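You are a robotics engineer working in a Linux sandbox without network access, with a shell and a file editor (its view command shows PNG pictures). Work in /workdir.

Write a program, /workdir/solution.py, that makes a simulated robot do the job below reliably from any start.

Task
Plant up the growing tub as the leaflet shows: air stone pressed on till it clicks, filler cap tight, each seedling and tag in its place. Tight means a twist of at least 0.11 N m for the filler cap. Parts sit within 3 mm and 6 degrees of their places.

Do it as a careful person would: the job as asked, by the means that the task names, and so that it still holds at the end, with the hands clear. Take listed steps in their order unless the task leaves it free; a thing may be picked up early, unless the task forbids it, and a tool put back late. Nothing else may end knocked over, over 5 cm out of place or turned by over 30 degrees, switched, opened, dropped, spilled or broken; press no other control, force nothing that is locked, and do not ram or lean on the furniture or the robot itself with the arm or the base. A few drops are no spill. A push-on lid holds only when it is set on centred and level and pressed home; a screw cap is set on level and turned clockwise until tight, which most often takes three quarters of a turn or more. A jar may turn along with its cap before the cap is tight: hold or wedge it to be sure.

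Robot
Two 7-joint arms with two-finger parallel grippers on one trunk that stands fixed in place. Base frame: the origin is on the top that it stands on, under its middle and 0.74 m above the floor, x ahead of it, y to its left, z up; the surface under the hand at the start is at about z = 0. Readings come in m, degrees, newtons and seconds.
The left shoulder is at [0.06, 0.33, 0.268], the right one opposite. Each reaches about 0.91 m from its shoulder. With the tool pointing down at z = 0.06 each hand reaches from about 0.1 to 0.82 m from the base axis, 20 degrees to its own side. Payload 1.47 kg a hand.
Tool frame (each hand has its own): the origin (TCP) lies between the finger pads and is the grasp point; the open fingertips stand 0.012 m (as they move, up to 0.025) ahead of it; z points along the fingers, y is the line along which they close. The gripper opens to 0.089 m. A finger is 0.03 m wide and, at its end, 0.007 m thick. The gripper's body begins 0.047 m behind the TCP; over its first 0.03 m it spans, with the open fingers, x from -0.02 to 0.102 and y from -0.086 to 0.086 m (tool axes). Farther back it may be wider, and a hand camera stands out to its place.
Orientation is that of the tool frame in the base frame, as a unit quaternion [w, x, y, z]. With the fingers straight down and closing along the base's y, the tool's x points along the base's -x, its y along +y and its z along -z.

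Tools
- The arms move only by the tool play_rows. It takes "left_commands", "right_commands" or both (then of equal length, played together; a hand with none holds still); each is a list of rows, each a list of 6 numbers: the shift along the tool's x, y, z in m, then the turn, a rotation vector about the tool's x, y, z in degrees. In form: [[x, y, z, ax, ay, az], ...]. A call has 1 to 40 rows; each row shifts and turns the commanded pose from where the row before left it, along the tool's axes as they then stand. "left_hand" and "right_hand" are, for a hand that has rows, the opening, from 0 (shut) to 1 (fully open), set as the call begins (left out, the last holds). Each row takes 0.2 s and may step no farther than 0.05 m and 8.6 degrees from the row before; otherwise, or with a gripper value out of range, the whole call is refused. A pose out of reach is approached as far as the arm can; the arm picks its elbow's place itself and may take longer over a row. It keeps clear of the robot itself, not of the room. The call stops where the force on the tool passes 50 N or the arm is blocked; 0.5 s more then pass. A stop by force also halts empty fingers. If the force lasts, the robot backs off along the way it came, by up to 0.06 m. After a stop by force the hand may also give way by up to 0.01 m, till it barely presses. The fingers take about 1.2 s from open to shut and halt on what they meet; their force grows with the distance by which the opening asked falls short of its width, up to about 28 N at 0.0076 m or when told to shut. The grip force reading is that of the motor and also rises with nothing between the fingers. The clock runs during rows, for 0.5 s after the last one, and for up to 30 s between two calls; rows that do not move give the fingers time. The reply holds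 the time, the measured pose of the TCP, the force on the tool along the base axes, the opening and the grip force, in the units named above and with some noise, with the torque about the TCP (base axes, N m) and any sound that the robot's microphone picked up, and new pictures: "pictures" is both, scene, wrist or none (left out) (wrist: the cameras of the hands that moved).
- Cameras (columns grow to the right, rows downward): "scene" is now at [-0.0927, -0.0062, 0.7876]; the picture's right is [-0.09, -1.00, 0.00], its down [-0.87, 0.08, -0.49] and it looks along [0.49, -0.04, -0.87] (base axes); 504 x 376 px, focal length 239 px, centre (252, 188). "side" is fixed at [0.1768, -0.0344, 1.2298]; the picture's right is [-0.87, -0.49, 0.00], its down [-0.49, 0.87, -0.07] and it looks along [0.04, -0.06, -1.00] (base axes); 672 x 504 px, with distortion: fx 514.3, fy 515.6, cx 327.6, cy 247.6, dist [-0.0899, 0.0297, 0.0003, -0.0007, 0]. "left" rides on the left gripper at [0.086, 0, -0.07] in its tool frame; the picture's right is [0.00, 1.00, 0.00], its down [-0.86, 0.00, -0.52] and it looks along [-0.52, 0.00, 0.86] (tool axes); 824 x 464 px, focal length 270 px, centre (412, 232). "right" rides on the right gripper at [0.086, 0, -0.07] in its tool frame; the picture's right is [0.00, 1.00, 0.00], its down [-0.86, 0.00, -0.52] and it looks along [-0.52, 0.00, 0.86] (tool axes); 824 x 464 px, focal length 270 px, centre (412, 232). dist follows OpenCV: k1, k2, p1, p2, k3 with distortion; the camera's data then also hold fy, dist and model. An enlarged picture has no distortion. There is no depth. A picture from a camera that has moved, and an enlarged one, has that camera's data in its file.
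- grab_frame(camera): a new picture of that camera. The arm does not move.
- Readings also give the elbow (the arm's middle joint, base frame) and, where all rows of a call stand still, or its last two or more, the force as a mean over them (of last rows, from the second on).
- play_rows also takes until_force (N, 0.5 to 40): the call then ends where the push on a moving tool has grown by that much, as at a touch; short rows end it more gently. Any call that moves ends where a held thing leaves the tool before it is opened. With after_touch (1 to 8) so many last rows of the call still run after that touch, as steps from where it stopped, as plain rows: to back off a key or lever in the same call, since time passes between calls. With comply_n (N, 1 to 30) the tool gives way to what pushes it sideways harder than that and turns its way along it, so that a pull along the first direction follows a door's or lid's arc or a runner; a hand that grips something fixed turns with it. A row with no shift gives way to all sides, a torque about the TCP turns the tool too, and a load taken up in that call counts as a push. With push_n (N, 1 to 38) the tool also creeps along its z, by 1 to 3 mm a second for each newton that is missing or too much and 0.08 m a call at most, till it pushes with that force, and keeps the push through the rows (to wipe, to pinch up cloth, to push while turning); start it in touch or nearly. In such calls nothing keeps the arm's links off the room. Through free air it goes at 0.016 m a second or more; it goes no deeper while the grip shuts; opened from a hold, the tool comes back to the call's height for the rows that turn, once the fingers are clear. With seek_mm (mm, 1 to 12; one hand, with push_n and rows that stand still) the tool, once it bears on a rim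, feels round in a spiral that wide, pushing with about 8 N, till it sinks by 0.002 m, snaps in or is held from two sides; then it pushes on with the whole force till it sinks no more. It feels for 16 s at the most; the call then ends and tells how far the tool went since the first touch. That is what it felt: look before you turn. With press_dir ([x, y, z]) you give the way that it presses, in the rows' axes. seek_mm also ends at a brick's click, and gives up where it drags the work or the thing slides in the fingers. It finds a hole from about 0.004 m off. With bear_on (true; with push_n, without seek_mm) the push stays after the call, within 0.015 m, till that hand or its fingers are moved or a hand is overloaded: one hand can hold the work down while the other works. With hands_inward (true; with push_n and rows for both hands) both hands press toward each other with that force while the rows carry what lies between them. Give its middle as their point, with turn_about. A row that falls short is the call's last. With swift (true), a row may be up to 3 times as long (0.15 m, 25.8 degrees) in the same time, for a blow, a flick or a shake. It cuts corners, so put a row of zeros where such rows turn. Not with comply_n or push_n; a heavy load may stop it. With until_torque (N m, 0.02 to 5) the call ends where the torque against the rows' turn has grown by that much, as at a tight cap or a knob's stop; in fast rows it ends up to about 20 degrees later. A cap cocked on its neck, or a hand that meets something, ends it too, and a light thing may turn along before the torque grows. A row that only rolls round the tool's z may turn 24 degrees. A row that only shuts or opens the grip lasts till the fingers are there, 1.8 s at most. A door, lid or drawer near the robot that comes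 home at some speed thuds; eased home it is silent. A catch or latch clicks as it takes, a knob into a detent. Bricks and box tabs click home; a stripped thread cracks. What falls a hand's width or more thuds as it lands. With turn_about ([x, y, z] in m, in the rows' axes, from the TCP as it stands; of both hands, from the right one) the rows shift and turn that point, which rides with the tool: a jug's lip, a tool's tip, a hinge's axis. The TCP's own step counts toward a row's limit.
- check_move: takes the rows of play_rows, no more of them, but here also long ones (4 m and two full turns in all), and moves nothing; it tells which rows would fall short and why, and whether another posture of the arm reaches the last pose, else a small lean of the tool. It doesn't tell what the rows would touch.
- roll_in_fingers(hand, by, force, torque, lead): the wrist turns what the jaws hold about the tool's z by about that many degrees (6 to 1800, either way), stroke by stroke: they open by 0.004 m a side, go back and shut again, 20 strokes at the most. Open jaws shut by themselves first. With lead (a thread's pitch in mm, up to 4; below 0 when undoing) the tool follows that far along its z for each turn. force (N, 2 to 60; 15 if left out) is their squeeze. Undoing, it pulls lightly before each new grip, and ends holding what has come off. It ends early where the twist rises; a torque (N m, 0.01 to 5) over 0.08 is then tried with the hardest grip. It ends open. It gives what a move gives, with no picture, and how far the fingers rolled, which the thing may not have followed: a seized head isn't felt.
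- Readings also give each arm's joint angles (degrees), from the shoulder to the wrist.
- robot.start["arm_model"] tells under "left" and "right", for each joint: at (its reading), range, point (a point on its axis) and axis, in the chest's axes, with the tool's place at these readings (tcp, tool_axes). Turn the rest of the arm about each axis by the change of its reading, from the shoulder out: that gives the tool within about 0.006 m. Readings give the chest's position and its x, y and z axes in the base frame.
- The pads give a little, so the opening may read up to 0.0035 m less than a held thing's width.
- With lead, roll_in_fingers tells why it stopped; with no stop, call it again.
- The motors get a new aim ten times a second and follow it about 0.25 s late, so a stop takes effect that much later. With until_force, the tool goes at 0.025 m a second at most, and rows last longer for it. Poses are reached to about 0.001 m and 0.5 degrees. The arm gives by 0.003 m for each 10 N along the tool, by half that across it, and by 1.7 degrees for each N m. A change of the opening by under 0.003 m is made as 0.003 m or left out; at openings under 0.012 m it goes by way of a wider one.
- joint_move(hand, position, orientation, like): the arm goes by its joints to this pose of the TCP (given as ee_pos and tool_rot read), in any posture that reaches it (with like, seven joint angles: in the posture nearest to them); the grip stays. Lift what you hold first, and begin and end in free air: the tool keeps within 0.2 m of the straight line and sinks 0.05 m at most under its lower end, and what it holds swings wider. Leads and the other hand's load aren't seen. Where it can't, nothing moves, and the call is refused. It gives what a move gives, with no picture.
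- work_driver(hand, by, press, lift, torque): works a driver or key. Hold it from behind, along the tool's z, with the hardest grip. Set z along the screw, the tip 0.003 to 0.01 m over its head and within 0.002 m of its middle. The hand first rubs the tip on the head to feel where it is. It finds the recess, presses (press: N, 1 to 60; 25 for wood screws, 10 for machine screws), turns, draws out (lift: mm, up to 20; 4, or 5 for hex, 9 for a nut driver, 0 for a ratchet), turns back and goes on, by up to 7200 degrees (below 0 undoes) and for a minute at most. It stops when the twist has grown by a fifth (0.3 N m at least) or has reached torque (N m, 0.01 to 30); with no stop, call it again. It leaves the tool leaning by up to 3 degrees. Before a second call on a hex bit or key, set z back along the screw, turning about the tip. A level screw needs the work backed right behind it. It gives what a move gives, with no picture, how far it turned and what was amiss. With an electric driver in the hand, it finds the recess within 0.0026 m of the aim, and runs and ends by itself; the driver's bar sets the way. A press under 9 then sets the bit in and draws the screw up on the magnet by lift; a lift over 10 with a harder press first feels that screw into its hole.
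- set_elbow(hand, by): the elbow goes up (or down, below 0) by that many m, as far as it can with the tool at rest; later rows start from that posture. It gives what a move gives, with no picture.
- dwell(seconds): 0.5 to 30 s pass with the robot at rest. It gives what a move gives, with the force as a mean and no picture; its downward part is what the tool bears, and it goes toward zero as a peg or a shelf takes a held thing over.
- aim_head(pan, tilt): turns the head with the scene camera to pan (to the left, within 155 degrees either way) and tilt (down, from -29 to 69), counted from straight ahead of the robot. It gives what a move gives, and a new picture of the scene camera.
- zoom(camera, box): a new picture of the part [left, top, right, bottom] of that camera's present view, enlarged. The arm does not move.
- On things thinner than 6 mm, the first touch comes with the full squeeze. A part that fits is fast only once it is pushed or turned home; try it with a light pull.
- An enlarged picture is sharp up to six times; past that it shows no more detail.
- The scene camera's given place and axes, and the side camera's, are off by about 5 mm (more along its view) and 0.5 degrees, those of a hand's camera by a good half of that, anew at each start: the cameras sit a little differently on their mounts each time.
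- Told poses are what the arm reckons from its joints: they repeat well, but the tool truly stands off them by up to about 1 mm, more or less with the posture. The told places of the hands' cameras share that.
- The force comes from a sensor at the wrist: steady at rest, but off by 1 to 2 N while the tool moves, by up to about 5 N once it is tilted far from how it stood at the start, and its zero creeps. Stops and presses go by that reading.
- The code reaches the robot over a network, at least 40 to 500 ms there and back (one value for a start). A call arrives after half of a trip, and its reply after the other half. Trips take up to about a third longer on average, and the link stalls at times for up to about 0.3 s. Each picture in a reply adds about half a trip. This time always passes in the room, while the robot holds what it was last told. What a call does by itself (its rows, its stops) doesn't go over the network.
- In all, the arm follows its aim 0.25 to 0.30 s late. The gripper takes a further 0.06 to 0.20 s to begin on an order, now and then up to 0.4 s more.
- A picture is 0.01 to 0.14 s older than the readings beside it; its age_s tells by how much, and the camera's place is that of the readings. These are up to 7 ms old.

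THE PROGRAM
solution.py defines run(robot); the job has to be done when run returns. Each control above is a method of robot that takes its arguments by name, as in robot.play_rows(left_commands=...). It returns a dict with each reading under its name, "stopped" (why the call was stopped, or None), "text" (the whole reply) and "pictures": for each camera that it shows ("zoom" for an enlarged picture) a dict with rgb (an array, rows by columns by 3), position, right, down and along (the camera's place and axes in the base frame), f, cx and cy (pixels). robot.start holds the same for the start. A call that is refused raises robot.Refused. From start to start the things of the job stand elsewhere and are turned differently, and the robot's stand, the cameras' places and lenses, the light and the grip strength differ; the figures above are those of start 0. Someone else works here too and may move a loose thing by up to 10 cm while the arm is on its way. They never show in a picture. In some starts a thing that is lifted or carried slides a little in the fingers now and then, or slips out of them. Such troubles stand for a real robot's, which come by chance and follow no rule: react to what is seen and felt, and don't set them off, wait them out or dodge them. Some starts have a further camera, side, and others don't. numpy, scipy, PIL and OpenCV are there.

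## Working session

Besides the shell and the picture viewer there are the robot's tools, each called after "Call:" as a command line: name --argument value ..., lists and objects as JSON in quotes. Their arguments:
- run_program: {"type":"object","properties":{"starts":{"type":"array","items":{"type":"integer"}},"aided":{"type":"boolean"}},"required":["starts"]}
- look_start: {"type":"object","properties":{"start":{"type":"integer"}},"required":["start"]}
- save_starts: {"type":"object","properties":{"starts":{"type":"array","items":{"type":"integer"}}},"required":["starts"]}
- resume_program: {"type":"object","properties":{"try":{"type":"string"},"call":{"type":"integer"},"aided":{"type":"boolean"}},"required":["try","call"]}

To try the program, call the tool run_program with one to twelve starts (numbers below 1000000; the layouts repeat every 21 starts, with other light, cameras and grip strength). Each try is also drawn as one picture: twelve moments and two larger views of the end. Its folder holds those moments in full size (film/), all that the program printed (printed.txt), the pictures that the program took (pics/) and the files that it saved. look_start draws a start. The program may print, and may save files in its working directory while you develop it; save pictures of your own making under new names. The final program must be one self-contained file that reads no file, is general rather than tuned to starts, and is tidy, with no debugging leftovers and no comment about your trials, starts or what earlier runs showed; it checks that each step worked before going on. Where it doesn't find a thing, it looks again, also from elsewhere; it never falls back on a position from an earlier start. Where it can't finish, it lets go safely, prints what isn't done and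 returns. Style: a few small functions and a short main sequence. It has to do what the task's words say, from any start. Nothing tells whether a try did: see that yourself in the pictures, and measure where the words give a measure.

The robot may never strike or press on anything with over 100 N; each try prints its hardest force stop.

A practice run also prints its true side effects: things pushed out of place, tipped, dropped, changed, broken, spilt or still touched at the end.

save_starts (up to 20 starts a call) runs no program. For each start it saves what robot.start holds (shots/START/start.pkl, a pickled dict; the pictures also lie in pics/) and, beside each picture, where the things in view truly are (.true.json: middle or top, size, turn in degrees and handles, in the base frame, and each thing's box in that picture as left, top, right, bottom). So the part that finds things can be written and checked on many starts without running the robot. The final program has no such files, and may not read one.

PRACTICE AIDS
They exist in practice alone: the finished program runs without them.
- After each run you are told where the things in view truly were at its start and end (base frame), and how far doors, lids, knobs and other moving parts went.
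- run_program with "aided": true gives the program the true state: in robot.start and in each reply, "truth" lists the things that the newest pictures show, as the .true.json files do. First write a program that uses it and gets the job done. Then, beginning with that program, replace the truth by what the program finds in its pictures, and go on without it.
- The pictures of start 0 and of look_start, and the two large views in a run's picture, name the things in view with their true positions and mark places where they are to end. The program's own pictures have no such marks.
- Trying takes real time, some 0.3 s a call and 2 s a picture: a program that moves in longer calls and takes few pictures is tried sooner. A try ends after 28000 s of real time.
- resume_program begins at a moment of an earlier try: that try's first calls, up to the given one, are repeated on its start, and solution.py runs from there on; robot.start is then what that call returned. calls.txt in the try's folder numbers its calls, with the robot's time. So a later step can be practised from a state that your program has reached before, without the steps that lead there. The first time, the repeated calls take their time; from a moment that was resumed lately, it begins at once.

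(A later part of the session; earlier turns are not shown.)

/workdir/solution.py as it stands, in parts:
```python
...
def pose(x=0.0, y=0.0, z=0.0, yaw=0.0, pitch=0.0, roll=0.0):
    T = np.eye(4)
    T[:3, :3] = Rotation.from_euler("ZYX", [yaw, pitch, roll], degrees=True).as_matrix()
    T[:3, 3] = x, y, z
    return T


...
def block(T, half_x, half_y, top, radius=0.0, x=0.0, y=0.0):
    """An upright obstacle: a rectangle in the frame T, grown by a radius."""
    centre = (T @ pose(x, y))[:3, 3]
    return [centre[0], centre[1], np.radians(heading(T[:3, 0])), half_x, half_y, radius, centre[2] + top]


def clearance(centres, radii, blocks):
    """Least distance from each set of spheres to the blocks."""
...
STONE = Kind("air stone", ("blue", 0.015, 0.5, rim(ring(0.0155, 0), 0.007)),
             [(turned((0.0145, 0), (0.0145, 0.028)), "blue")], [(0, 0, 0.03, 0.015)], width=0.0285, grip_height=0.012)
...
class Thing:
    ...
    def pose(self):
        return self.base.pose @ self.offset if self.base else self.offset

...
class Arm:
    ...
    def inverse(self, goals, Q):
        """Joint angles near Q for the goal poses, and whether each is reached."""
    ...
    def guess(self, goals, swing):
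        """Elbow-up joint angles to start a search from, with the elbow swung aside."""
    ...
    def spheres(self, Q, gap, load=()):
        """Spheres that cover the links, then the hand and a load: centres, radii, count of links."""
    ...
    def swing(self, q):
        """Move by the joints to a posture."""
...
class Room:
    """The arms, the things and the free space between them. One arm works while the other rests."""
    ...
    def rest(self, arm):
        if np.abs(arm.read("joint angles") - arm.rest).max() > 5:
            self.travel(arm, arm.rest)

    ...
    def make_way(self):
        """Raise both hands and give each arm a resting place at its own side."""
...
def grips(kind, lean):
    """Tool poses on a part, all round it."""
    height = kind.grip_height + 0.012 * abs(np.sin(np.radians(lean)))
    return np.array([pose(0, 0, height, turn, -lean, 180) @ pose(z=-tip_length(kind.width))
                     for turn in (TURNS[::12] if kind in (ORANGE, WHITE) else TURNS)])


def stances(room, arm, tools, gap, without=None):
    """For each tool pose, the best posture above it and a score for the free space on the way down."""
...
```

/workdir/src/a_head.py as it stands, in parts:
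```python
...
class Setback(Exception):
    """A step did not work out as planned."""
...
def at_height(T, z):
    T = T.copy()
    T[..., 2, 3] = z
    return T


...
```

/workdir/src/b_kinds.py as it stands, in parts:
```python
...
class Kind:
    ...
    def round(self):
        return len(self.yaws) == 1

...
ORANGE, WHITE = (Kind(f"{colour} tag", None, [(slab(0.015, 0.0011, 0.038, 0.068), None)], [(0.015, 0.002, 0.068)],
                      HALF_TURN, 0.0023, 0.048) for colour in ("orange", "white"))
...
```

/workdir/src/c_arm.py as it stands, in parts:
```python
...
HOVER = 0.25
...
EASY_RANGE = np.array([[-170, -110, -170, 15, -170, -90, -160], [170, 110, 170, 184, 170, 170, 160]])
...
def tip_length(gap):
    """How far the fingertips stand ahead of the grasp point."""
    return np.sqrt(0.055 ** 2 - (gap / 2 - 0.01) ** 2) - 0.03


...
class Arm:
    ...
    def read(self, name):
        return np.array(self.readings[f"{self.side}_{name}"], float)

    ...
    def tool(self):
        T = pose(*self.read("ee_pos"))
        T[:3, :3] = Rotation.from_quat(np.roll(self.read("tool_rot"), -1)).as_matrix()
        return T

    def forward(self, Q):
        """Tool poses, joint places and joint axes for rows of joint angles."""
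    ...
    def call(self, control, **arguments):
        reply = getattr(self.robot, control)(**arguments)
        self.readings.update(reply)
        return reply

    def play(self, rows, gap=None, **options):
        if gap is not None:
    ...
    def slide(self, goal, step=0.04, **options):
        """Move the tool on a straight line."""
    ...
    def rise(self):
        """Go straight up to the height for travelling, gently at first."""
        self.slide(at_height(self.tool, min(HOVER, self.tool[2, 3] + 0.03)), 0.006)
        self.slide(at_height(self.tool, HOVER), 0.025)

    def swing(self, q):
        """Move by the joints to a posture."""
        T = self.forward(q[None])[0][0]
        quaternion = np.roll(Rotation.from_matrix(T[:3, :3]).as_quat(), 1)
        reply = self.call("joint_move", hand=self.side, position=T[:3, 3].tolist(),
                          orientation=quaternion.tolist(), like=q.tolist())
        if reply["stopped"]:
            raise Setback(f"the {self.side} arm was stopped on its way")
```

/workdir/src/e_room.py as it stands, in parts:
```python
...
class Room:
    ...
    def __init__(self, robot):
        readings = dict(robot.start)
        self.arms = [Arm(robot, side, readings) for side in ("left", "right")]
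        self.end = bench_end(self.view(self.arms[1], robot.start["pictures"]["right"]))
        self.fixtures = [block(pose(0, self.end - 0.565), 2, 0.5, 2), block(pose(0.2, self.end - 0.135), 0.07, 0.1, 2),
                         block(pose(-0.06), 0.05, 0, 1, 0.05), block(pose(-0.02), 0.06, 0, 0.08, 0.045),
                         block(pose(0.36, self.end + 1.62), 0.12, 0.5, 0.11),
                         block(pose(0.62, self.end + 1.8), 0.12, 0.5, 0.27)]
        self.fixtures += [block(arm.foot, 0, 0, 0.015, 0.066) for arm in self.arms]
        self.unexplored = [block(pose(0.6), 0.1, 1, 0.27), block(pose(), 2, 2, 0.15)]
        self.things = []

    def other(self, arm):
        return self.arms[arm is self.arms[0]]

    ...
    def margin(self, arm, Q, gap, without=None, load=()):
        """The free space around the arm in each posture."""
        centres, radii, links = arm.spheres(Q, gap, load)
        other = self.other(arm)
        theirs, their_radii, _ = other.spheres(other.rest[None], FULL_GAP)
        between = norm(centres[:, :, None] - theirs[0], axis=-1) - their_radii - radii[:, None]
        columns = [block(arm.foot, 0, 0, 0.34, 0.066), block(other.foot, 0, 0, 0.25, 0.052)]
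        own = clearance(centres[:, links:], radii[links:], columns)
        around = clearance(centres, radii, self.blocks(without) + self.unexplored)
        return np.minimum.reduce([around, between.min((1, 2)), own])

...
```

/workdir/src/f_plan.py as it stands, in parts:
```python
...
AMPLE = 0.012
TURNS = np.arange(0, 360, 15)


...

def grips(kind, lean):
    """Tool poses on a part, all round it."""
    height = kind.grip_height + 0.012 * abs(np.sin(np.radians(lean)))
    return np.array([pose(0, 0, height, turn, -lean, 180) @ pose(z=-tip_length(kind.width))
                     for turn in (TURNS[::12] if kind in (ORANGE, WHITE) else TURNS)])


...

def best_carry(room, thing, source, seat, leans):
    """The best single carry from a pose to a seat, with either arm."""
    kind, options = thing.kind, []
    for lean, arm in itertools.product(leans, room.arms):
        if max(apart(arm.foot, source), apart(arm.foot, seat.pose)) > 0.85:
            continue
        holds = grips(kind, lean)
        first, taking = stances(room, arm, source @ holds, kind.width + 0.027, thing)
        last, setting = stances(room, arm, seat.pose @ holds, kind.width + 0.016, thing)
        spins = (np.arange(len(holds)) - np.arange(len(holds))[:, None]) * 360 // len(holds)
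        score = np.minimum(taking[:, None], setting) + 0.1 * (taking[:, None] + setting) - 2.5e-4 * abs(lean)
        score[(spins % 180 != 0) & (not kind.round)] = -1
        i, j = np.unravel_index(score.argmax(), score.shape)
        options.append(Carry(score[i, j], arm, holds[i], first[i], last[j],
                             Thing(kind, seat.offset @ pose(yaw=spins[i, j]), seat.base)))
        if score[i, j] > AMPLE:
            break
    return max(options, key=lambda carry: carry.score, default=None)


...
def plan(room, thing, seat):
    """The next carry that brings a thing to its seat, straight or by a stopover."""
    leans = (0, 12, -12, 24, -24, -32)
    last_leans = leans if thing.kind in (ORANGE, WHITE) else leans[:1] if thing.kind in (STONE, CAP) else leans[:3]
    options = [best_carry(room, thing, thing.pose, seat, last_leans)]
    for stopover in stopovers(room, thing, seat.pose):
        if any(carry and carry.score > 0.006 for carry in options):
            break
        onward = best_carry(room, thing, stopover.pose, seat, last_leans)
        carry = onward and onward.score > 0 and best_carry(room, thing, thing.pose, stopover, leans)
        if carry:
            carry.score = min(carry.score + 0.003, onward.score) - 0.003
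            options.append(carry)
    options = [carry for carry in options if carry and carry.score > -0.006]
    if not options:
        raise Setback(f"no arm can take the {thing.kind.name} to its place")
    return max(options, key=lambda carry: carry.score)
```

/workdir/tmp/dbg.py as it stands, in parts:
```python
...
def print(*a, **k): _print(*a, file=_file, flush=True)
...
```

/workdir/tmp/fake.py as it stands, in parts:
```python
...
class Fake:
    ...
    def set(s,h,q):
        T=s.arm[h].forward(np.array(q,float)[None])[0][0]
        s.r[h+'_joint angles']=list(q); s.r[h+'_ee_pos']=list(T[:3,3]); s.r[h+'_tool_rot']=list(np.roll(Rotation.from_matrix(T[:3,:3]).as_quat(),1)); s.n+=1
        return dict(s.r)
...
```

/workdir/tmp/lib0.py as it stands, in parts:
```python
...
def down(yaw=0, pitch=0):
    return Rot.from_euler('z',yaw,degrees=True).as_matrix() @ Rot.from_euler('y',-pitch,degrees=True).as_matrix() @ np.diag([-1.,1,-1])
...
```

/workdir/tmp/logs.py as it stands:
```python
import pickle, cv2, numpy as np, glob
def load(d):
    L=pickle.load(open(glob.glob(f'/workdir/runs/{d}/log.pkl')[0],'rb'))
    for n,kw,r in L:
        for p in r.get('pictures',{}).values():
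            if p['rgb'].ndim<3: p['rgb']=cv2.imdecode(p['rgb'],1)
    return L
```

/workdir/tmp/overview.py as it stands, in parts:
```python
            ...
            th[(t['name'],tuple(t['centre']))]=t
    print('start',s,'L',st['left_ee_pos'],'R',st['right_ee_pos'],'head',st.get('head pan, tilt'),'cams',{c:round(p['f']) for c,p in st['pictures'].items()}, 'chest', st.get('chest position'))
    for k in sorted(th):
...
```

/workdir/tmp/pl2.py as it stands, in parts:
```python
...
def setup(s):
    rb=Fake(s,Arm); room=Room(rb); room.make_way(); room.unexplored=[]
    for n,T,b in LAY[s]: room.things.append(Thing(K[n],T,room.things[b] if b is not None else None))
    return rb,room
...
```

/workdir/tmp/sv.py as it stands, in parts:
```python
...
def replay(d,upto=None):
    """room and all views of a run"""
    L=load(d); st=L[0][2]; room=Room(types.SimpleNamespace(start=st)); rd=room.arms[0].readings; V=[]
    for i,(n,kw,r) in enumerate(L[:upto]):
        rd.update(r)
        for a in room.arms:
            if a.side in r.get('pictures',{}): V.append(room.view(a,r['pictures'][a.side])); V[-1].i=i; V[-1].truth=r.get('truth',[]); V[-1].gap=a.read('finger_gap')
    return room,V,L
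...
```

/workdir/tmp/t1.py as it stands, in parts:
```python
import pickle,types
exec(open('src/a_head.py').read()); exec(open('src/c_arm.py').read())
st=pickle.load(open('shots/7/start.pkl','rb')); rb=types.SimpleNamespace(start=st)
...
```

View /workdir/tmp/m.png

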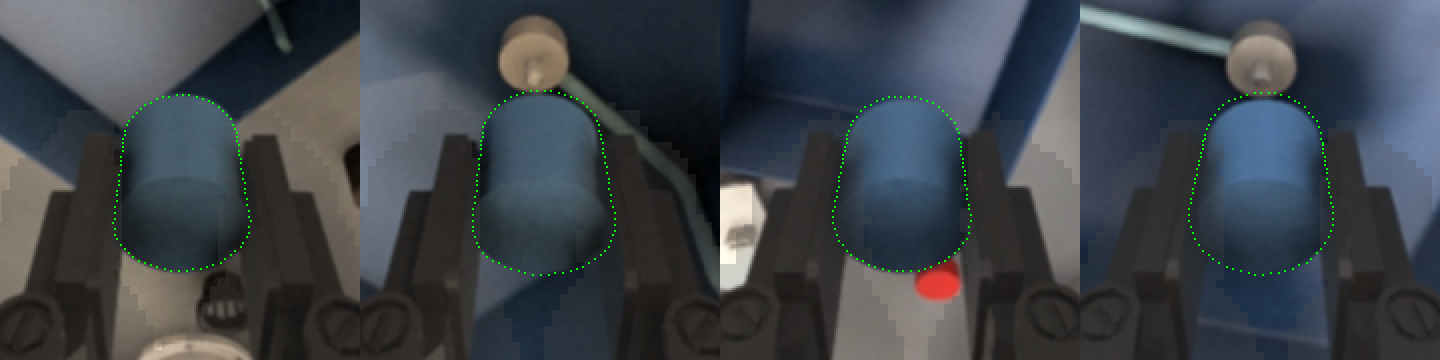

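```bash
cd /workdir/tmp && cat > v2.py <<'E'
from sv import *
for d in ('013_start0','013_start13'):
    L=load(d)
    for i,(n,kw,r) in enumerate(L):
        if n=='joint_move' and i>25:
            p=L[i-1][2]; h=kw['hand']; q0=np.array(p[h+'_joint angles']); q1=np.array(r[h+'_joint angles'])
            print(i,h[0],round(r['t']-p['t'],1),(q1-q0).round().astype(int),'off',np.abs(q1-kw['like']).max().round(1),round(norm(np.subtract(p[h+'_ee_pos'],r[h+'_ee_pos'])),2),r['text'].split('\n')[-1][:90] if 'head pan' not in r['text'].split('\n')[-1] else '')
E
python3 v2.py
```

```text
32 l 3.8 [ -3   0   3   0   2   0 148] off 0.1 0.0 
39 l 3.8 [-36  -5  29  -1  19   4 147] off 0.4 0.0 
46 l 6.0 [  -8    8  -29  -24  -19   -1 -150] off 1.2 0.32 
47 r 4.6 [ 101   14  -21   11   -7   -6 -148] off 0.3 0.51 
54 r 4.0 [-24   1  21   0   7   0 159] off 1.3 0.0 
61 r 3.6 [-42  -6  36   0  15   2 137] off 0.4 0.0 
68 r 11.6 [ -33   -9  -39  -11  -16    4 -148] off 0.5 0.51 
69 l 3.4 [127   2   1  22   0  -3  94] off 0.4 0.65 
32 l 3.7 [-43   4  40   0  10  -1 142] off 1.9 0.0 chest axes: [[1.0, 0.0, 0.0], [0.0, 1.0, 0.0], [0.0, 0.0, 1.0]]
39 l 3.8 [ -3   0   2   0   0   0 149] off 2.6 0.0 chest axes: [[1.0, 0.0, 0.0], [0.0, 1.0, 0.0], [0.0, 0.0, 1.0]]
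46 l 5.5 [-105  -22    1   -5    0    6 -145] off 1.1 0.66 chest axes: [[1.0, 0.0, 0.0], [0.0, 1.0, 0.0], [0.0, 0.0, 1.0]]
47 r 3.7 [ 126   14  -39    8  -12   -5 -147] off 2.8 0.55 chest axes: [[1.0, 0.0, 0.0], [0.0, 1.0, 0.0], [0.0, 0.0, 1.0]]
54 r 3.9 [-42   4  38   0  12  -2 154] off 0.5 0.0 chest axes: [[1.0, 0.0, 0.0], [0.0, 1.0, 0.0], [0.0, 0.0, 1.0]]
61 r 3.6 [-44  -5  40  -1  13   2 139] off 0.8 0.0 chest axes: [[1.0, 0.0, 0.0], [0.0, 1.0, 0.0], [0.0, 0.0, 1.0]]
```

```bash
cd /workdir/tmp && ls ../runs/013_start0/film ../runs/013_start13/film; cat > v3.py <<'E'
from sv import *
for d,i in (('013_start0',68),('013_start0',46),('013_start13',46),('013_start0',47),('013_start13',68)):
    room,V,L=replay(d,i); 
    h='right' if i==68 or i==47 else 'left'; arm=room.arms[h=='right']; o=room.other(arm); o.rest=o.read('joint angles')
    q0=arm.read('joint angles'); q1=np.array(L[i][1]['like']) if i<len(L) else np.array([-29.5,-32.6,0,120,0,73,0])
    Q=np.linspace(q0,q1,9); T,J,_=arm.forward(Q); room.unexplored=[]
    print(d,i,q0.round(),q1.round()); print(' tcp',T[::2,:3,3].round(2).tolist()); print(' elbow',J[::2,3].round(2).tolist()); print(' m',room.margin(arm,Q,.089).round(3))
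E
python3 v3.py
```

```text
../runs/013_start0/film:
00_0s.png
01_13s.png
02_25s.png
03_45s.png
04_61s.png
05_76s.png
06_94s.png
07_107s.png
08_121s.png
09_134s.png
10_160s.png
11_170s.png

../runs/013_start13/film:
00_0s.png
01_13s.png
02_26s.png
03_32s.png
04_53s.png
05_66s.png
06_79s.png
07_93s.png
08_107s.png
09_113s.png
10_128s.png
11_138s.png
013_start0 68 [  4. -23.  39. 131.  16.  68. 148.] [-30. -33.  -0. 120.  -0.  73.  -0.]
 tcp [[0.32, -0.05, 0.25], [0.4, -0.14, 0.3], [0.44, -0.26, 0.35], [0.44, -0.39, 0.39], [0.39, -0.52, 0.43]]
 elbow [[-0.02, -0.3, 0.55], [-0.02, -0.3, 0.55], [-0.03, -0.29, 0.55], [-0.03, -0.28, 0.55], [-0.04, -0.27, 0.54]]
 m [0.118 0.14  0.157 0.169 0.175 0.167 0.141 0.089 0.023]
013_start0 46 [-41. -41.  28. 144.  19.  74. 150.] [-50. -33.  -0. 120.   0.  73.  -0.]
 tcp [[0.36, 0.36, 0.25], [0.37, 0.42, 0.3], [0.37, 0.48, 0.34], [0.35, 0.55, 0.39], [0.3, 0.62, 0.43]]
 elbow [[-0.04, 0.21, 0.52], [-0.03, 0.22, 0.53], [-0.03, 0.23, 0.53], [-0.02, 0.23, 0.54], [-0.01, 0.24, 0.54]]
 m [0.085 0.084 0.084 0.085 0.085 0.086 0.086 0.087 0.088]
013_start13 46 [ 56. -11.  -1. 125.  -0.  66. 145.] [-50. -33.  -0. 120.  -0.  73.  -0.]
 tcp [[0.3, -0.01, 0.25], [0.42, 0.13, 0.3], [0.47, 0.31, 0.34], [0.42, 0.49, 0.39], [0.3, 0.62, 0.43]]
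 elbow [[0.06, 0.33, 0.57], [0.03, 0.35, 0.56], [-0.0, 0.33, 0.56], [-0.02, 0.3, 0.55], [-0.01, 0.24, 0.54]]
 m [0.132 0.178 0.178 0.178 0.178 0.178 0.157 0.122 0.089]
013_start0 47 [-30. -33.  -0. 120.  -0.  73.   0.] [  72.  -19.  -22.  131.   -7.   67. -147.]
 tcp [[0.39, -0.52, 0.43], [0.44, -0.4, 0.39], [0.45, -0.27, 0.34], [0.4, -0.15, 0.29], [0.32, -0.05, 0.25]]
 elbow [[-0.04, -0.27, 0.54], [-0.04, -0.33, 0.55], [-0.01, -0.37, 0.55], [0.03, -0.39, 0.56], [0.06, -0.38, 0.56]]
 m [0.024 0.065 0.129 0.178 0.175 0.155 0.141 0.133 0.128]
013_start13 68 [  8. -19.  40. 128.  14.  68. 146.] [-30. -33.   0. 120.   0.  73.   0.]
 tcp [[0.3, -0.01, 0.25], [0.4, -0.11, 0.3], [0.45, -0.24, 0.34], [0.45, -0.38, 0.39], [0.39, -0.52, 0.43]]
 elbow [[-0.0, -0.3, 0.56], [-0.01, -0.3, 0.56], [-0.02, -0.3, 0.55], [-0.03, -0.29, 0.55], [-0.04, -0.27, 0.54]]
 m [0.108 0.135 0.156 0.171 0.177 0.174 0.145 0.085 0.018]
```

```bash
cd /workdir && cat > tmp/t3.py <<'E'

def run(robot):
    room=Room(robot); room.make_way(); room.unexplored=[]; left,right=room.arms
    A=np.array([7.9,-19.1,40.4,127.7,13.7,67.9,146.3]); right.swing(A)
    H=pose(.229,.219)@grips(STONE,0); Q,sc=stances(room,right,H,.055)
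    for i in np.argsort(-sc)[:5]:
        q=Q[i]; print(q.round(),sc[i].round(4),room.margin(right,np.linspace(A,q,9),.089).round(3))
        try: right.swing(q); print(' ok'); right.swing(A)
        except robot.Refused:
            for sh in (.9,.75,.5):
                try: right.swing(A+(q-A)*sh); print(' part ok',sh)
                except robot.Refused: continue
                try: right.swing(q); print(' rest ok')
                except robot.Refused: pass
                right.swing(A); break
E
cat src/*.py tmp/t3.py tmp/dbg.py > solution.py
```

```text
(no output)
```

Call:
run_program --starts '[13]' --aided true

```text
start 13: the program ran to its end; ended at 51 s after 23 calls; force stops 0; side effects: none; picture: runs/014_start13/film.png
truly, at the start (base frame, m): growing tub middle [0.308, -0.01, 0.043], turned -90.0 degrees; tub lid middle [0.345, 0.363, 0.02], turned -4.0 degrees; net pot middle [0.148, -0.109, 0.018], turned 145.0 degrees; green basil seedling middle [0.375, -0.295, 0.039], turned -10.0 degrees; control tag middle [0.528, -0.386, 0.046], turned -91.0 degrees; net pot middle [0.182, -0.248, 0.018], turned -167.0 degrees; green basil seedling middle [0.179, -0.468, 0.039], turned 80.0 degrees; experiment tag middle [0.53, -0.29, 0.046], turned -91.0 degrees; net pot middle [0.375, -0.475, 0.018], turned -72.0 degrees; purple basil seedling middle [0.25, -0.422, 0.039], turned -159.0 degrees; control tag middle [0.529, -0.338, 0.046], turned -91.0 degrees; net pot middle [0.282, -0.232, 0.018], turned -94.0 degrees; purple basil seedling middle [0.3, -0.329, 0.039], turned -133.0 degrees; experiment tag middle [0.527, -0.434, 0.046], turned -91.0 degrees; air stone middle [0.229, 0.219, 0.015], turned 76.0 degrees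; filler cap middle [0.344, 0.218, 0.009], turned 23.0 degrees
truly, at the end (base frame, m): growing tub middle [0.308, -0.01, 0.043], turned -90.0 degrees; tub lid middle [0.345, 0.363, 0.02], turned -4.0 degrees; net pot middle [0.148, -0.109, 0.018], turned 145.0 degrees; green basil seedling middle [0.375, -0.295, 0.039], turned -10.0 degrees; control tag middle [0.528, -0.386, 0.046], turned -91.0 degrees; net pot middle [0.182, -0.248, 0.018], turned -167.0 degrees; green basil seedling middle [0.179, -0.468, 0.039], turned 80.0 degrees; experiment tag middle [0.53, -0.29, 0.046], turned -91.0 degrees; net pot middle [0.375, -0.475, 0.018], turned -72.0 degrees; purple basil seedling middle [0.25, -0.422, 0.039], turned -159.0 degrees; control tag middle [0.529, -0.338, 0.046], turned -91.0 degrees; net pot middle [0.282, -0.232, 0.018], turned -94.0 degrees; purple basil seedling middle [0.3, -0.329, 0.039], turned -133.0 degrees; experiment tag middle [0.527, -0.434, 0.046], turned -91.0 degrees; air stone middle [0.229, 0.219, 0.015], turned 76.0 degrees; filler cap middle [0.344, 0.218, 0.009], turned 23.0 degrees
calls 16 t 50.5 real 101
```

```bash
cd /workdir && cat runs/014_start13/notes.txt
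```

```text
[73. 20.  0. 88. -0. 72. -2.] 0.012 [0.108 0.112 0.114 0.114 0.11  0.101 0.088 0.07  0.039]
   REFUSED joint_move it found no way there; nothing moved
 part ok 0.9
   REFUSED joint_move it found no way there; nothing moved
[73. 20.  0. 88. -0. 72. 13.] 0.0119 [0.108 0.112 0.114 0.114 0.11  0.101 0.088 0.072 0.037]
   REFUSED joint_move it found no way there; nothing moved
 part ok 0.9
   REFUSED joint_move it found no way there; nothing moved
[ 73.  20.   0.  88.  -0.  72. -17.] 0.0118 [0.108 0.112 0.114 0.114 0.11  0.101 0.088 0.068 0.046]
   REFUSED joint_move it found no way there; nothing moved
 part ok 0.9
   REFUSED joint_move it found no way there; nothing moved
[73. 20.  0. 88. -0. 72. 28.] 0.0117 [0.108 0.112 0.114 0.114 0.11  0.101 0.088 0.072 0.039]
   REFUSED joint_move it found no way there; nothing moved
 part ok 0.9
   REFUSED joint_move it found no way there; nothing moved
[ 73.  20.   0.  88.  -0.  72. -32.] 0.0117 [0.108 0.112 0.114 0.114 0.11  0.101 0.088 0.072 0.051]
 ok
```

```bash
cd /workdir && cat > tmp/t3.py <<'E'

def run(robot):
    import re
    room=Room(robot); room.make_way(); room.unexplored=[]; left,right=room.arms
    def parts(arm,q):
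        c,r,n=arm.spheres(q[None],.089); o=room.other(arm); t,tr,_=o.spheres(o.rest[None],.089)
        b=norm(c[0][:,None]-t[0],axis=-1)-tr-r[:,None]; i,j=np.unravel_index(b.argmin(),b.shape)
        return f'between {b.min():.3f} ({i}/{n},{j}) col {clearance(c[:,n:],r[n:],[block(o.foot,0,0,.25,.052)])[0]:.3f} own {clearance(c[:,n:],r[n:],[block(arm.foot,0,0,.34,.066)])[0]:.3f} pole {clearance(c,r,room.fixtures[2:3])[0]:.3f}'
    for yaw,lean in ((60,0),(150,0),(90,30)):
        H=pose(.33,.1,.25,yaw,-lean,180)[None]; Q,ok=right.inverse(H,right.guess(H,0)); right.swing(Q[0]); T=right.tool
        for name,goal,z in (('col',(.06,.33),.25),('col',(.06,.33),.05),('pole',(-.02,0),.25),('pole',(-.02,0),.13),('behind',(.03,.17),.1),('own',(.06,-.33),.05),('own',(.06,-.33),.25)):
            d=np.r_[goal,z]-T[:3,3]; d[2]=0; R=T[:3,:3]; 
            rows=[[*map(float,R.T@[0,0,z-.25]),0,0,0]]+[[*map(float,R.T@d/39),0,0,0]]*39
            txt=robot.check_move(right_commands=rows)['text']; m=re.search(r'rows? (\d+)',txt); k=int(m.group(1)) if m else 41
            q=Q[0]
            for j in list(range(0,k-1,3))+[k-2]:
                G=T.copy(); G[:3,3]+=d*j/39+[0,0,z-.25]; q=right.inverse(G[None],q[None])[0][0]
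            print(yaw,lean,name,z,k,G[:2,3].round(3),parts(right,q),'|',txt[-400:].split('\n')[-1][:170])
E
cat src/*.py tmp/t3.py tmp/dbg.py > solution.py
```

```text
(no output)
```

Call:
run_program --starts '[13]'

```text
start 13: the program ran to its end; ended at 22 s after 28 calls; force stops 0; side effects: none; picture: runs/015_start13/film.png
truly, at the start (base frame, m): growing tub middle [0.308, -0.01, 0.043], turned -90.0 degrees; tub lid middle [0.345, 0.363, 0.02], turned -4.0 degrees; net pot middle [0.148, -0.109, 0.018], turned 145.0 degrees; green basil seedling middle [0.375, -0.295, 0.039], turned -10.0 degrees; control tag middle [0.528, -0.386, 0.046], turned -91.0 degrees; net pot middle [0.182, -0.248, 0.018], turned -167.0 degrees; green basil seedling middle [0.179, -0.468, 0.039], turned 80.0 degrees; experiment tag middle [0.53, -0.29, 0.046], turned -91.0 degrees; net pot middle [0.375, -0.475, 0.018], turned -72.0 degrees; purple basil seedling middle [0.25, -0.422, 0.039], turned -159.0 degrees; control tag middle [0.529, -0.338, 0.046], turned -91.0 degrees; net pot middle [0.282, -0.232, 0.018], turned -94.0 degrees; purple basil seedling middle [0.3, -0.329, 0.039], turned -133.0 degrees; experiment tag middle [0.527, -0.434, 0.046], turned -91.0 degrees; air stone middle [0.229, 0.219, 0.015], turned 76.0 degrees; filler cap middle [0.344, 0.218, 0.009], turned 23.0 degrees
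truly, at the end (base frame, m): growing tub middle [0.308, -0.01, 0.043], turned -90.0 degrees; tub lid middle [0.345, 0.363, 0.02], turned -4.0 degrees; net pot middle [0.148, -0.109, 0.018], turned 145.0 degrees; green basil seedling middle [0.375, -0.295, 0.039], turned -10.0 degrees; control tag middle [0.528, -0.386, 0.046], turned -91.0 degrees; net pot middle [0.182, -0.248, 0.018], turned -167.0 degrees; green basil seedling middle [0.179, -0.468, 0.039], turned 80.0 degrees; experiment tag middle [0.53, -0.29, 0.046], turned -91.0 degrees; net pot middle [0.375, -0.475, 0.018], turned -72.0 degrees; purple basil seedling middle [0.25, -0.422, 0.039], turned -159.0 degrees; control tag middle [0.529, -0.338, 0.046], turned -91.0 degrees; net pot middle [0.282, -0.232, 0.018], turned -94.0 degrees; purple basil seedling middle [0.3, -0.329, 0.039], turned -133.0 degrees; experiment tag middle [0.527, -0.434, 0.046], turned -91.0 degrees; air stone middle [0.229, 0.219, 0.015], turned 76.0 degrees; filler cap middle [0.344, 0.218, 0.009], turned 23.0 degrees
calls 29 t None real 87
```

```bash
cd /workdir && cat runs/015_start13/notes.txt
```

```text
     [6] t=None check_move None ['right hand would fall short: row 16, 17, 18, 19, 20, 21, 22, 23, 24, 25, 26, 27, 28, 29, 30, 31, 32, 33, 34, 35, 36, 37, 38, 39, 40 (row 16: the arm w']
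60 0 col 0.25 16 [0.233 0.183] between 0.058 (32/14,1) col 0.097 own 0.427 pole 0.060 | right hand would fall short: row 16, 17, 18, 19, 20, 21, 22, 23, 24, 25, 26, 27, 28, 29, 30, 31, 32, 33, 34, 35, 36, 37, 38, 39, 40 (row 16: the arm would meet the other 
     [7] t=None check_move None ['right hand would fall short: row 21, 22, 23, 24, 25, 26, 27, 28, 29, 30, 31, 32, 33, 34, 35, 36, 37, 38, 39, 40 (row 21: the arm would meet the other ']
60 0 col 0.05 21 [0.198 0.212] between 0.053 (13/14,0) col 0.033 own 0.443 pole 0.041 | right hand would fall short: row 21, 22, 23, 24, 25, 26, 27, 28, 29, 30, 31, 32, 33, 34, 35, 36, 37, 38, 39, 40 (row 21: the arm would meet the other arm; short by 0.003 
     [8] t=None check_move None ["right hand would fall short: row 37, 38, 39, 40 (row 37: the arm would meet the robot's body; short by 0.008 m and 0.0 degrees; no clear posture reach"]
60 0 pole 0.25 37 [0.016 0.01 ] between 0.083 (12/14,4) col 0.179 own 0.212 pole -0.077 | right hand would fall short: row 37, 38, 39, 40 (row 37: the arm would meet the robot's body; short by 0.008 m and 0.0 degrees; no clear posture reaches the last pose fro
     [9] t=None check_move None ["right hand would fall short: row 35, 36, 37, 38, 39, 40 (row 35: the arm would meet the robot's body; short by 0.007 m and 0.0 degrees; no clear postu"]
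60 0 pole 0.13 35 [0.034 0.015] between 0.111 (12/14,3) col 0.162 own 0.219 pole -0.058 | right hand would fall short: row 35, 36, 37, 38, 39, 40 (row 35: the arm would meet the robot's body; short by 0.007 m and 0.0 degrees; no clear posture reaches the last 
     [10] t=None check_move None ['right hand would fall short: row 31, 32, 33, 34, 35, 36, 37, 38, 39, 40 (row 31: the arm would meet the other arm; short by 0.011 m and 0.0 degrees; n']
60 0 behind 0.1 31 [0.107 0.152] between 0.029 (12/14,2) col 0.058 own 0.363 pole -0.008 | right hand would fall short: row 31, 32, 33, 34, 35, 36, 37, 38, 39, 40 (row 31: the arm would meet the other arm; short by 0.011 m and 0.0 degrees; no clear posture reac
     [11] t=None check_move None ["right hand would fall short: row 26, 27, 28, 29, 30, 31, 32, 33, 34, 35, 36, 37, 38, 39, 40 (row 26: the arm would meet the robot's body; short by 0.0"]
60 0 own 0.05 26 [ 0.164 -0.164] between 0.318 (12/14,3) col 0.345 own 0.108 pole 0.087 | right hand would fall short: row 26, 27, 28, 29, 30, 31, 32, 33, 34, 35, 36, 37, 38, 39, 40 (row 26: the arm would meet the robot's body; short by 0.006 m and 0.0 degrees
     [12] t=None check_move None ["right hand would fall short: row 34, 35, 36, 37, 38, 39, 40 (row 34: the arm would meet the robot's body; short by 0.006 m and 0.0 degrees; no clear p"]
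60 0 own 0.25 34 [ 0.108 -0.253] between 0.361 (12/14,4) col 0.443 own -0.010 pole 0.148 | right hand would fall short: row 34, 35, 36, 37, 38, 39, 40 (row 34: the arm would meet the robot's body; short by 0.006 m and 0.0 degrees; no clear posture reaches the l
     [14] t=None check_move None ['right hand would fall short: row 14, 15, 16, 17, 18, 19, 20, 21, 22, 23, 24, 25, 26, 27, 28, 29, 30, 31, 32, 33, 34, 35, 36, 37, 38, 39, 40 (row 14: t']
150 0 col 0.25 14 [0.247 0.171] between 0.061 (35/14,1) col 0.104 own 0.371 pole 0.069 | right hand would fall short: row 14, 15, 16, 17, 18, 19, 20, 21, 22, 23, 24, 25, 26, 27, 28, 29, 30, 31, 32, 33, 34, 35, 36, 37, 38, 39, 40 (row 14: the arm would meet th
     [15] t=None check_move None ['right hand would fall short: row 22, 23, 24, 25, 26, 27, 28, 29, 30, 31, 32, 33, 34, 35, 36, 37, 38, 39, 40 (row 22: the arm would meet the other arm;']
150 0 col 0.05 22 [0.192 0.218] between 0.045 (13/14,0) col 0.011 own 0.402 pole 0.037 | right hand would fall short: row 22, 23, 24, 25, 26, 27, 28, 29, 30, 31, 32, 33, 34, 35, 36, 37, 38, 39, 40 (row 22: the arm would meet the other arm; short by 0.011 m an
     [16] t=None check_move None ["right hand would fall short: row 38, 39, 40 (row 38: the arm would meet the robot's body; short by 0.009 m and 0.0 degrees; no clear posture reaches t"]
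150 0 pole 0.25 38 [0.007 0.008] between 0.083 (12/14,4) col 0.192 own 0.197 pole -0.086 | right hand would fall short: row 38, 39, 40 (row 38: the arm would meet the robot's body; short by 0.009 m and 0.0 degrees; no clear posture reaches the last pose from he
     [17] t=None check_move None ["right hand would fall short: row 34, 35, 36, 37, 38, 39, 40 (row 34: the arm would meet the robot's body; short by 0.012 m and 0.0 degrees; no clear p"]
150 0 pole 0.13 34 [0.043 0.018] between 0.111 (12/14,3) col 0.172 own 0.198 pole -0.054 | right hand would fall short: row 34, 35, 36, 37, 38, 39, 40 (row 34: the arm would meet the robot's body; short by 0.012 m and 0.0 degrees; no clear posture reaches the l
     [18] t=None check_move None ['right hand would fall short: row 30, 31, 32, 33, 34, 35, 36, 37, 38, 39, 40 (row 30: the arm would meet the other arm; short by 0.006 m and 0.0 degree']
150 0 behind 0.1 30 [0.115 0.15 ] between 0.035 (12/14,2) col 0.059 own 0.326 pole -0.002 | right hand would fall short: row 30, 31, 32, 33, 34, 35, 36, 37, 38, 39, 40 (row 30: the arm would meet the other arm; short by 0.006 m and 0.0 degrees; no clear posture 
     [19] t=None check_move None ["right hand would fall short: row 26, 27, 28, 29, 30, 31, 32, 33, 34, 35, 36, 37, 38, 39, 40 (row 26: the arm would meet the robot's body; short by 0.0"]
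150 0 own 0.05 26 [ 0.164 -0.165] between 0.319 (12/14,3) col 0.346 own 0.067 pole 0.073 | right hand would fall short: row 26, 27, 28, 29, 30, 31, 32, 33, 34, 35, 36, 37, 38, 39, 40 (row 26: the arm would meet the robot's body; short by 0.005 m and 0.0 degrees
     [20] t=None check_move None ["right hand would fall short: row 30, 31, 32, 33, 34, 35, 36, 37, 38, 39, 40 (row 30: the arm would meet the robot's body; short by 0.009 m and 0.0 deg"]
150 0 own 0.25 30 [ 0.136 -0.209] between 0.330 (12/14,4) col 0.416 own -0.021 pole 0.104 | right hand would fall short: row 30, 31, 32, 33, 34, 35, 36, 37, 38, 39, 40 (row 30: the arm would meet the robot's body; short by 0.009 m and 0.0 degrees; no clear postu
     [22] t=None check_move None ['right hand would fall short: row 20, 21, 22, 23, 24, 25, 26, 27, 28, 29, 30, 31, 32, 33, 34, 35, 36, 37, 38, 39, 40 (row 20: the arm would meet the ot']
90 30 col 0.25 20 [0.205 0.206] between 0.060 (32/14,1) col 0.090 own 0.374 pole 0.048 | right hand would fall short: row 20, 21, 22, 23, 24, 25, 26, 27, 28, 29, 30, 31, 32, 33, 34, 35, 36, 37, 38, 39, 40 (row 20: the arm would meet the other arm; short by 0.
     [23] t=None check_move None ["right hand would fall short: row 27, 28, 29, 30, 31, 32, 33, 34, 35, 36, 37, 38, 39, 40 (row 27: the arm would meet the robot's body; short by 0.008 m"]
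90 30 col 0.05 27 [0.157 0.247] between 0.050 (36/14,0) col 0.027 own 0.401 pole -0.028 | right hand would fall short: row 27, 28, 29, 30, 31, 32, 33, 34, 35, 36, 37, 38, 39, 40 (row 27: the arm would meet the robot's body; short by 0.008 m and 0.0 degrees; no
     [24] t=None check_move None ["right hand would fall short: row 33, 34, 35, 36, 37, 38, 39, 40 (row 33: the arm would meet the robot's body; short by 0.007 m and 0.0 degrees; no cle"]
90 30 pole 0.25 33 [0.052 0.021] between 0.114 (35/14,3) col 0.214 own 0.167 pole -0.065 | right hand would fall short: row 33, 34, 35, 36, 37, 38, 39, 40 (row 33: the arm would meet the robot's body; short by 0.007 m and 0.0 degrees; no clear posture reaches t
     [25] t=None check_move None ["right hand would fall short: row 29, 30, 31, 32, 33, 34, 35, 36, 37, 38, 39, 40 (row 29: the arm would meet the robot's body; short by 0.005 m and 0.0"]
90 30 pole 0.13 29 [0.088 0.031] between 0.152 (35/14,1) col 0.182 own 0.176 pole -0.051 | right hand would fall short: row 29, 30, 31, 32, 33, 34, 35, 36, 37, 38, 39, 40 (row 29: the arm would meet the robot's body; short by 0.005 m and 0.0 degrees; no clear p
     [26] t=None check_move None ['every row is in reach']
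90 30 behind 0.1 41 [0.03 0.17] between 0.038 (35/14,0) col 0.045 own 0.315 pole -0.092 | every row is in reach
     [27] t=None check_move None ["right hand would fall short: row 25, 26, 27, 28, 29, 30, 31, 32, 33, 34, 35, 36, 37, 38, 39, 40 (row 25: the arm would meet the robot's body; short by"]
90 30 own 0.05 25 [ 0.171 -0.154] between 0.268 (35/14,0) col 0.258 own 0.111 pole -0.025 | right hand would fall short: row 25, 26, 27, 28, 29, 30, 31, 32, 33, 34, 35, 36, 37, 38, 39, 40 (row 25: the arm would meet the robot's body; short by 0.005 m and 0.0 deg
     [28] t=None check_move None ["right hand would fall short: row 30, 31, 32, 33, 34, 35, 36, 37, 38, 39, 40 (row 30: the arm would meet the robot's body; short by 0.013 m and 0.0 deg"]
90 30 own 0.25 30 [ 0.136 -0.209] between 0.345 (35/14,3) col 0.438 own -0.025 pole 0.147 | right hand would fall short: row 30, 31, 32, 33, 34, 35, 36, 37, 38, 39, 40 (row 30: the arm would meet the robot's body; short by 0.013 m and 0.0 degrees; no clear postu
```

```bash
cd /workdir/tmp && cat > v4.py <<'E'
from pl2 import *
rb,room=setup(13); right=room.arms[1]
for yaw,lean,x,y,z in ((60,0,.164,-.164,.05),(150,0,.164,-.165,.05),(90,30,.171,-.154,.05),(60,0,.108,-.253,.25),(150,0,.136,-.209,.25),(90,30,.136,-.209,.25)):
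    H=pose(.33,.1,.25,yaw,-lean,180)[None]; q,ok=right.inverse(H,right.guess(H,0))
    for s in np.linspace(0,1,8): q,ok=right.inverse(pose(.33+(x-.33)*s,.1+(y-.1)*s,z,yaw,-lean,180)[None],q)
    c,r,n=right.spheres(q,.089); b=norm(c[0][11:,None]-c[0][:3],axis=-1)-r[:3]-r[11:,None]; i,j=np.unravel_index(b.argmin(),b.shape)
    print(q.round(),ok,b.min().round(3),i+11,j,b[:3].min(1).round(3),b[-1].min().round(3))
E
python3 v4.py
```

```text
[[ 58. -41.   0. 178.   0.  37.  -2.]] [False] 0.014 11 0 [0.014 0.094 0.089] 0.103
[[ 58. -41.  -0. 178.  -0.  38. -92.]] [False] 0.014 11 0 [0.014 0.094 0.089] 0.102
[[  42. -113.   35.  178.   56.   95.  -58.]] [False] 0.014 11 0 [0.014 0.058 0.042] 0.045
[[ 58. -89.   0. 163.   0. 106.  -2.]] [ True] 0.009 33 0 [0.094 0.119 0.073] 0.027
[[ 58. -75.  -0. 161.  -0.  94. -92.]] [ True] -0.017 32 0 [0.103 0.142 0.101] 0.063
[[  39. -107.  -17.  173.    6.   95.  -47.]] [ True] -0.01 33 0 [0.043 0.083 0.044] 0.013
```

```bash
cd /workdir && python3 - <<'E'
def sub(f,a,b):
    t=open(f).read(); assert a in t,(f,a); open(f,'w').write(t.replace(a,b))
sub('src/e_room.py','block(pose(-0.06), 0.05, 0, 1, 0.05)','block(pose(-0.08), 0.03, 0, 1, 0.05)')
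sub('src/e_room.py','''        return np.minimum.reduce([around, between.min((1, 2)), own])''','''        margin = np.minimum.reduce([around, between.min((1, 2)) - 0.06, own])
        return np.where((centres[..., 2] - radii).min(1) > -0.002, margin, -1)''')
sub('src/c_arm.py','''        reply = getattr(self.robot, control)(**arguments)
''','''        try:
            reply = getattr(self.robot, control)(**arguments)
        except self.robot.Refused as refusal:
            raise Setback(f"the {self.side} arm refused a move: {refusal}") from refusal
''')
sub('src/c_arm.py','''        self.slide(at_height(self.tool, min(HOVER, self.tool[2, 3] + 0.03)), 0.006)
        self.slide(at_height(self.tool, HOVER), 0.025)
''','''        for height, step in ((min(HOVER, self.tool[2, 3] + 0.03), 0.006), (HOVER, 0.025)):
            if height > self.tool[2, 3] + 0.002:
                self.slide(at_height(self.tool, height), step)
''')
t=open('src/f_plan.py').read()
i=t.index('def grips'); j=t.index('def best_carry')
t=t[:i]+'''def grips(kind, lean, floor):
    """Tool poses on a part, all round it, that keep the fingertips above a height on it."""
    dip = 0.008 * np.cos(np.radians(lean)) + 0.015 * abs(np.sin(np.radians(lean)))
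    height = max(kind.grip_height + 0.006, floor + dip)
    return np.array([pose(0, 0, height, turn, -lean, 180) @ pose(z=0.008 - tip_length(kind.width))
                     for turn in (TURNS[::12] if kind in (ORANGE, WHITE) else TURNS)])


def stances(room, arm, tools, gap, without=None):
    """For each tool pose, the best posture above it and a score for the free space on the way down."""
    swings = np.repeat(SWINGS, len(tools))
    low = np.tile(tools, (len(SWINGS), 1, 1))
    high = at_height(low, HOVER)
    above, reached = arm.inverse(high, arm.guess(high, swings))
    below, also_reached = arm.inverse(low, above)
    score = np.where(reached & also_reached, AMPLE, -1)
    for Q in (above, below):
        spare = np.minimum(Q - EASY_RANGE[0], EASY_RANGE[1] - Q).min(1)
        score = np.minimum.reduce([score, room.margin(arm, Q, gap, without), spare * 0.001])
    score -= 4e-5 * np.abs(swings) + 1e-5 * np.abs(above[:, 6])
    best = score.reshape(len(SWINGS), -1).argmax(0) * len(tools) + np.arange(len(tools))
    return above[best], score[best]


'''+t[j:]
t=t.replace("holds = grips(kind, lean)","holds = grips(kind, lean, kind.grip_height if seat.base else 0.005)")
t=t.replace("TURNS = np.arange(0, 360, 15)","TURNS = np.arange(0, 360, 15)\nSWINGS = (0, -25, 25, -50, 50)")
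t=t.replace("leans = (0, 12, -12, 24, -24, -32)","leans = (0, 12, -12, 24, -24, 36, -36, 48)")
t=t.replace("- 2.5e-4 * abs(lean)","- 1e-3 * abs(lean) ** 0.4")
t=t.replace("if score[i, j] > AMPLE:","if score[i, j] > AMPLE - 1e-3 * abs(lean) ** 0.4:")
open('src/f_plan.py','w').write(t)
E
cd tmp; export OMP_NUM_THREADS=1 OPENBLAS_NUM_THREADS=1; (python3 pl2.py $(seq 0 10) > a.txt 2>&1 &  python3 pl2.py $(seq 11 20) > b.txt 2>&1; wait); cat a.txt b.txt | sed 's/ 1[0-4]\]/]/g; s/ [a-z]*\[[lr]\] / . /g;s/ [a-z]*\[[lr]\] / . /g; s/\[array.*)\]//'
```

```text
0: . . fil[l-24][l] . net[r48 6][l] . . pur[l-12] gre[r-36 7][r-12] . . . . . . 45 14s
1: . . . . net[r-36][l] . . . . . . . . . . 41 7s
2: . . fil[l-36][l] . net[r-24][l] . net[r-24 5][l] pur[l12] . . gre[r12] . . . . 47 19s
3: . . fil[r-24][l] net[r12] . . . pur[r12] . . . ora[r-12] . . . 41 4s
4: air[l 9] . . . netFAIL no arm can take the net pot to its place . . pur[l12] . . . . . . whi[r36 9] 36 17s
5: . . . net[r-24 8][l] . net[r-12 7] . pur[l12] . . . . . . . 43 6s
6: air[l-36][r] . fil[l-24 9][l] . . . netFAIL no arm can take the net pot to its place pur[r12 7] . pur[r-12 9] . . . . . 43 18s
7: air[r-24 0][l 3] lid[r12] . net[r12] . net[r-12 7] . pur[r12] . pur[r-12 8] . . . whi[r12] . 38 13s
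8: air[r-12][l] . fil[l-24][l] . net[r-24][l] . . pur[r12] gre[r-36][l] . . . . . . 50 16s
9: air[l-24 9][l] . . net[r-24][l] net[r-36][l] . net[r12] . . . . . . . . 47 9s
10: air[l-12][l] . fil[l48 2][l] net[r12 2] . . net[r24 7][l-12] . . . . . . . . 48 36s
11: . . . . net[r12] . net[r12] . gre[r12] . . . . . . 36 2s
12: . . . . . net[r-12 9] . . . pur[r12] . . . . . 38 3s
13: . . . . . net[r24 7][l] . . . pur[r12] gre[r-12] . . . . 46 8s
14: . . fil[r-24 9][l] . . . . pur[r24 2][l] gre[r-12] . gre[r-12 8] . . . . 44 16s
15: air[r-12][r] . . . net[r-12 9] . net[r-24 7]FAIL there is no free way for the right arm . gre[r-12 9] . gre[r-36 9][l] . . . . 45 15s
16: . . fil[l-36 9][l] . net[r-24][l] net[r-24 6][l-12 9] . . . pur[r-12 8] . ora[r36 9] . . . 48 10s
17: . . . . net[r-36 8][l] net[r12] . pur[l12] gre[r-12] pur[r-36 9][l] . . . . . 52 13s
18: air[l24 6][l] . fil[l-36][r] . net[l-12] . net[l-24 4][l] . . pur[r-12] gre[r-12 8] . . . . 46 20s
19: air[r-36][l] . . net[l12] net[r36 8][l] net[r12] . . . pur[r12] . . . . . 45 11s
20: . . fil[l-24][r] . . . . . . pur[l12] gre[r-36 9][l] . . whi[l12] . 48 9s
```

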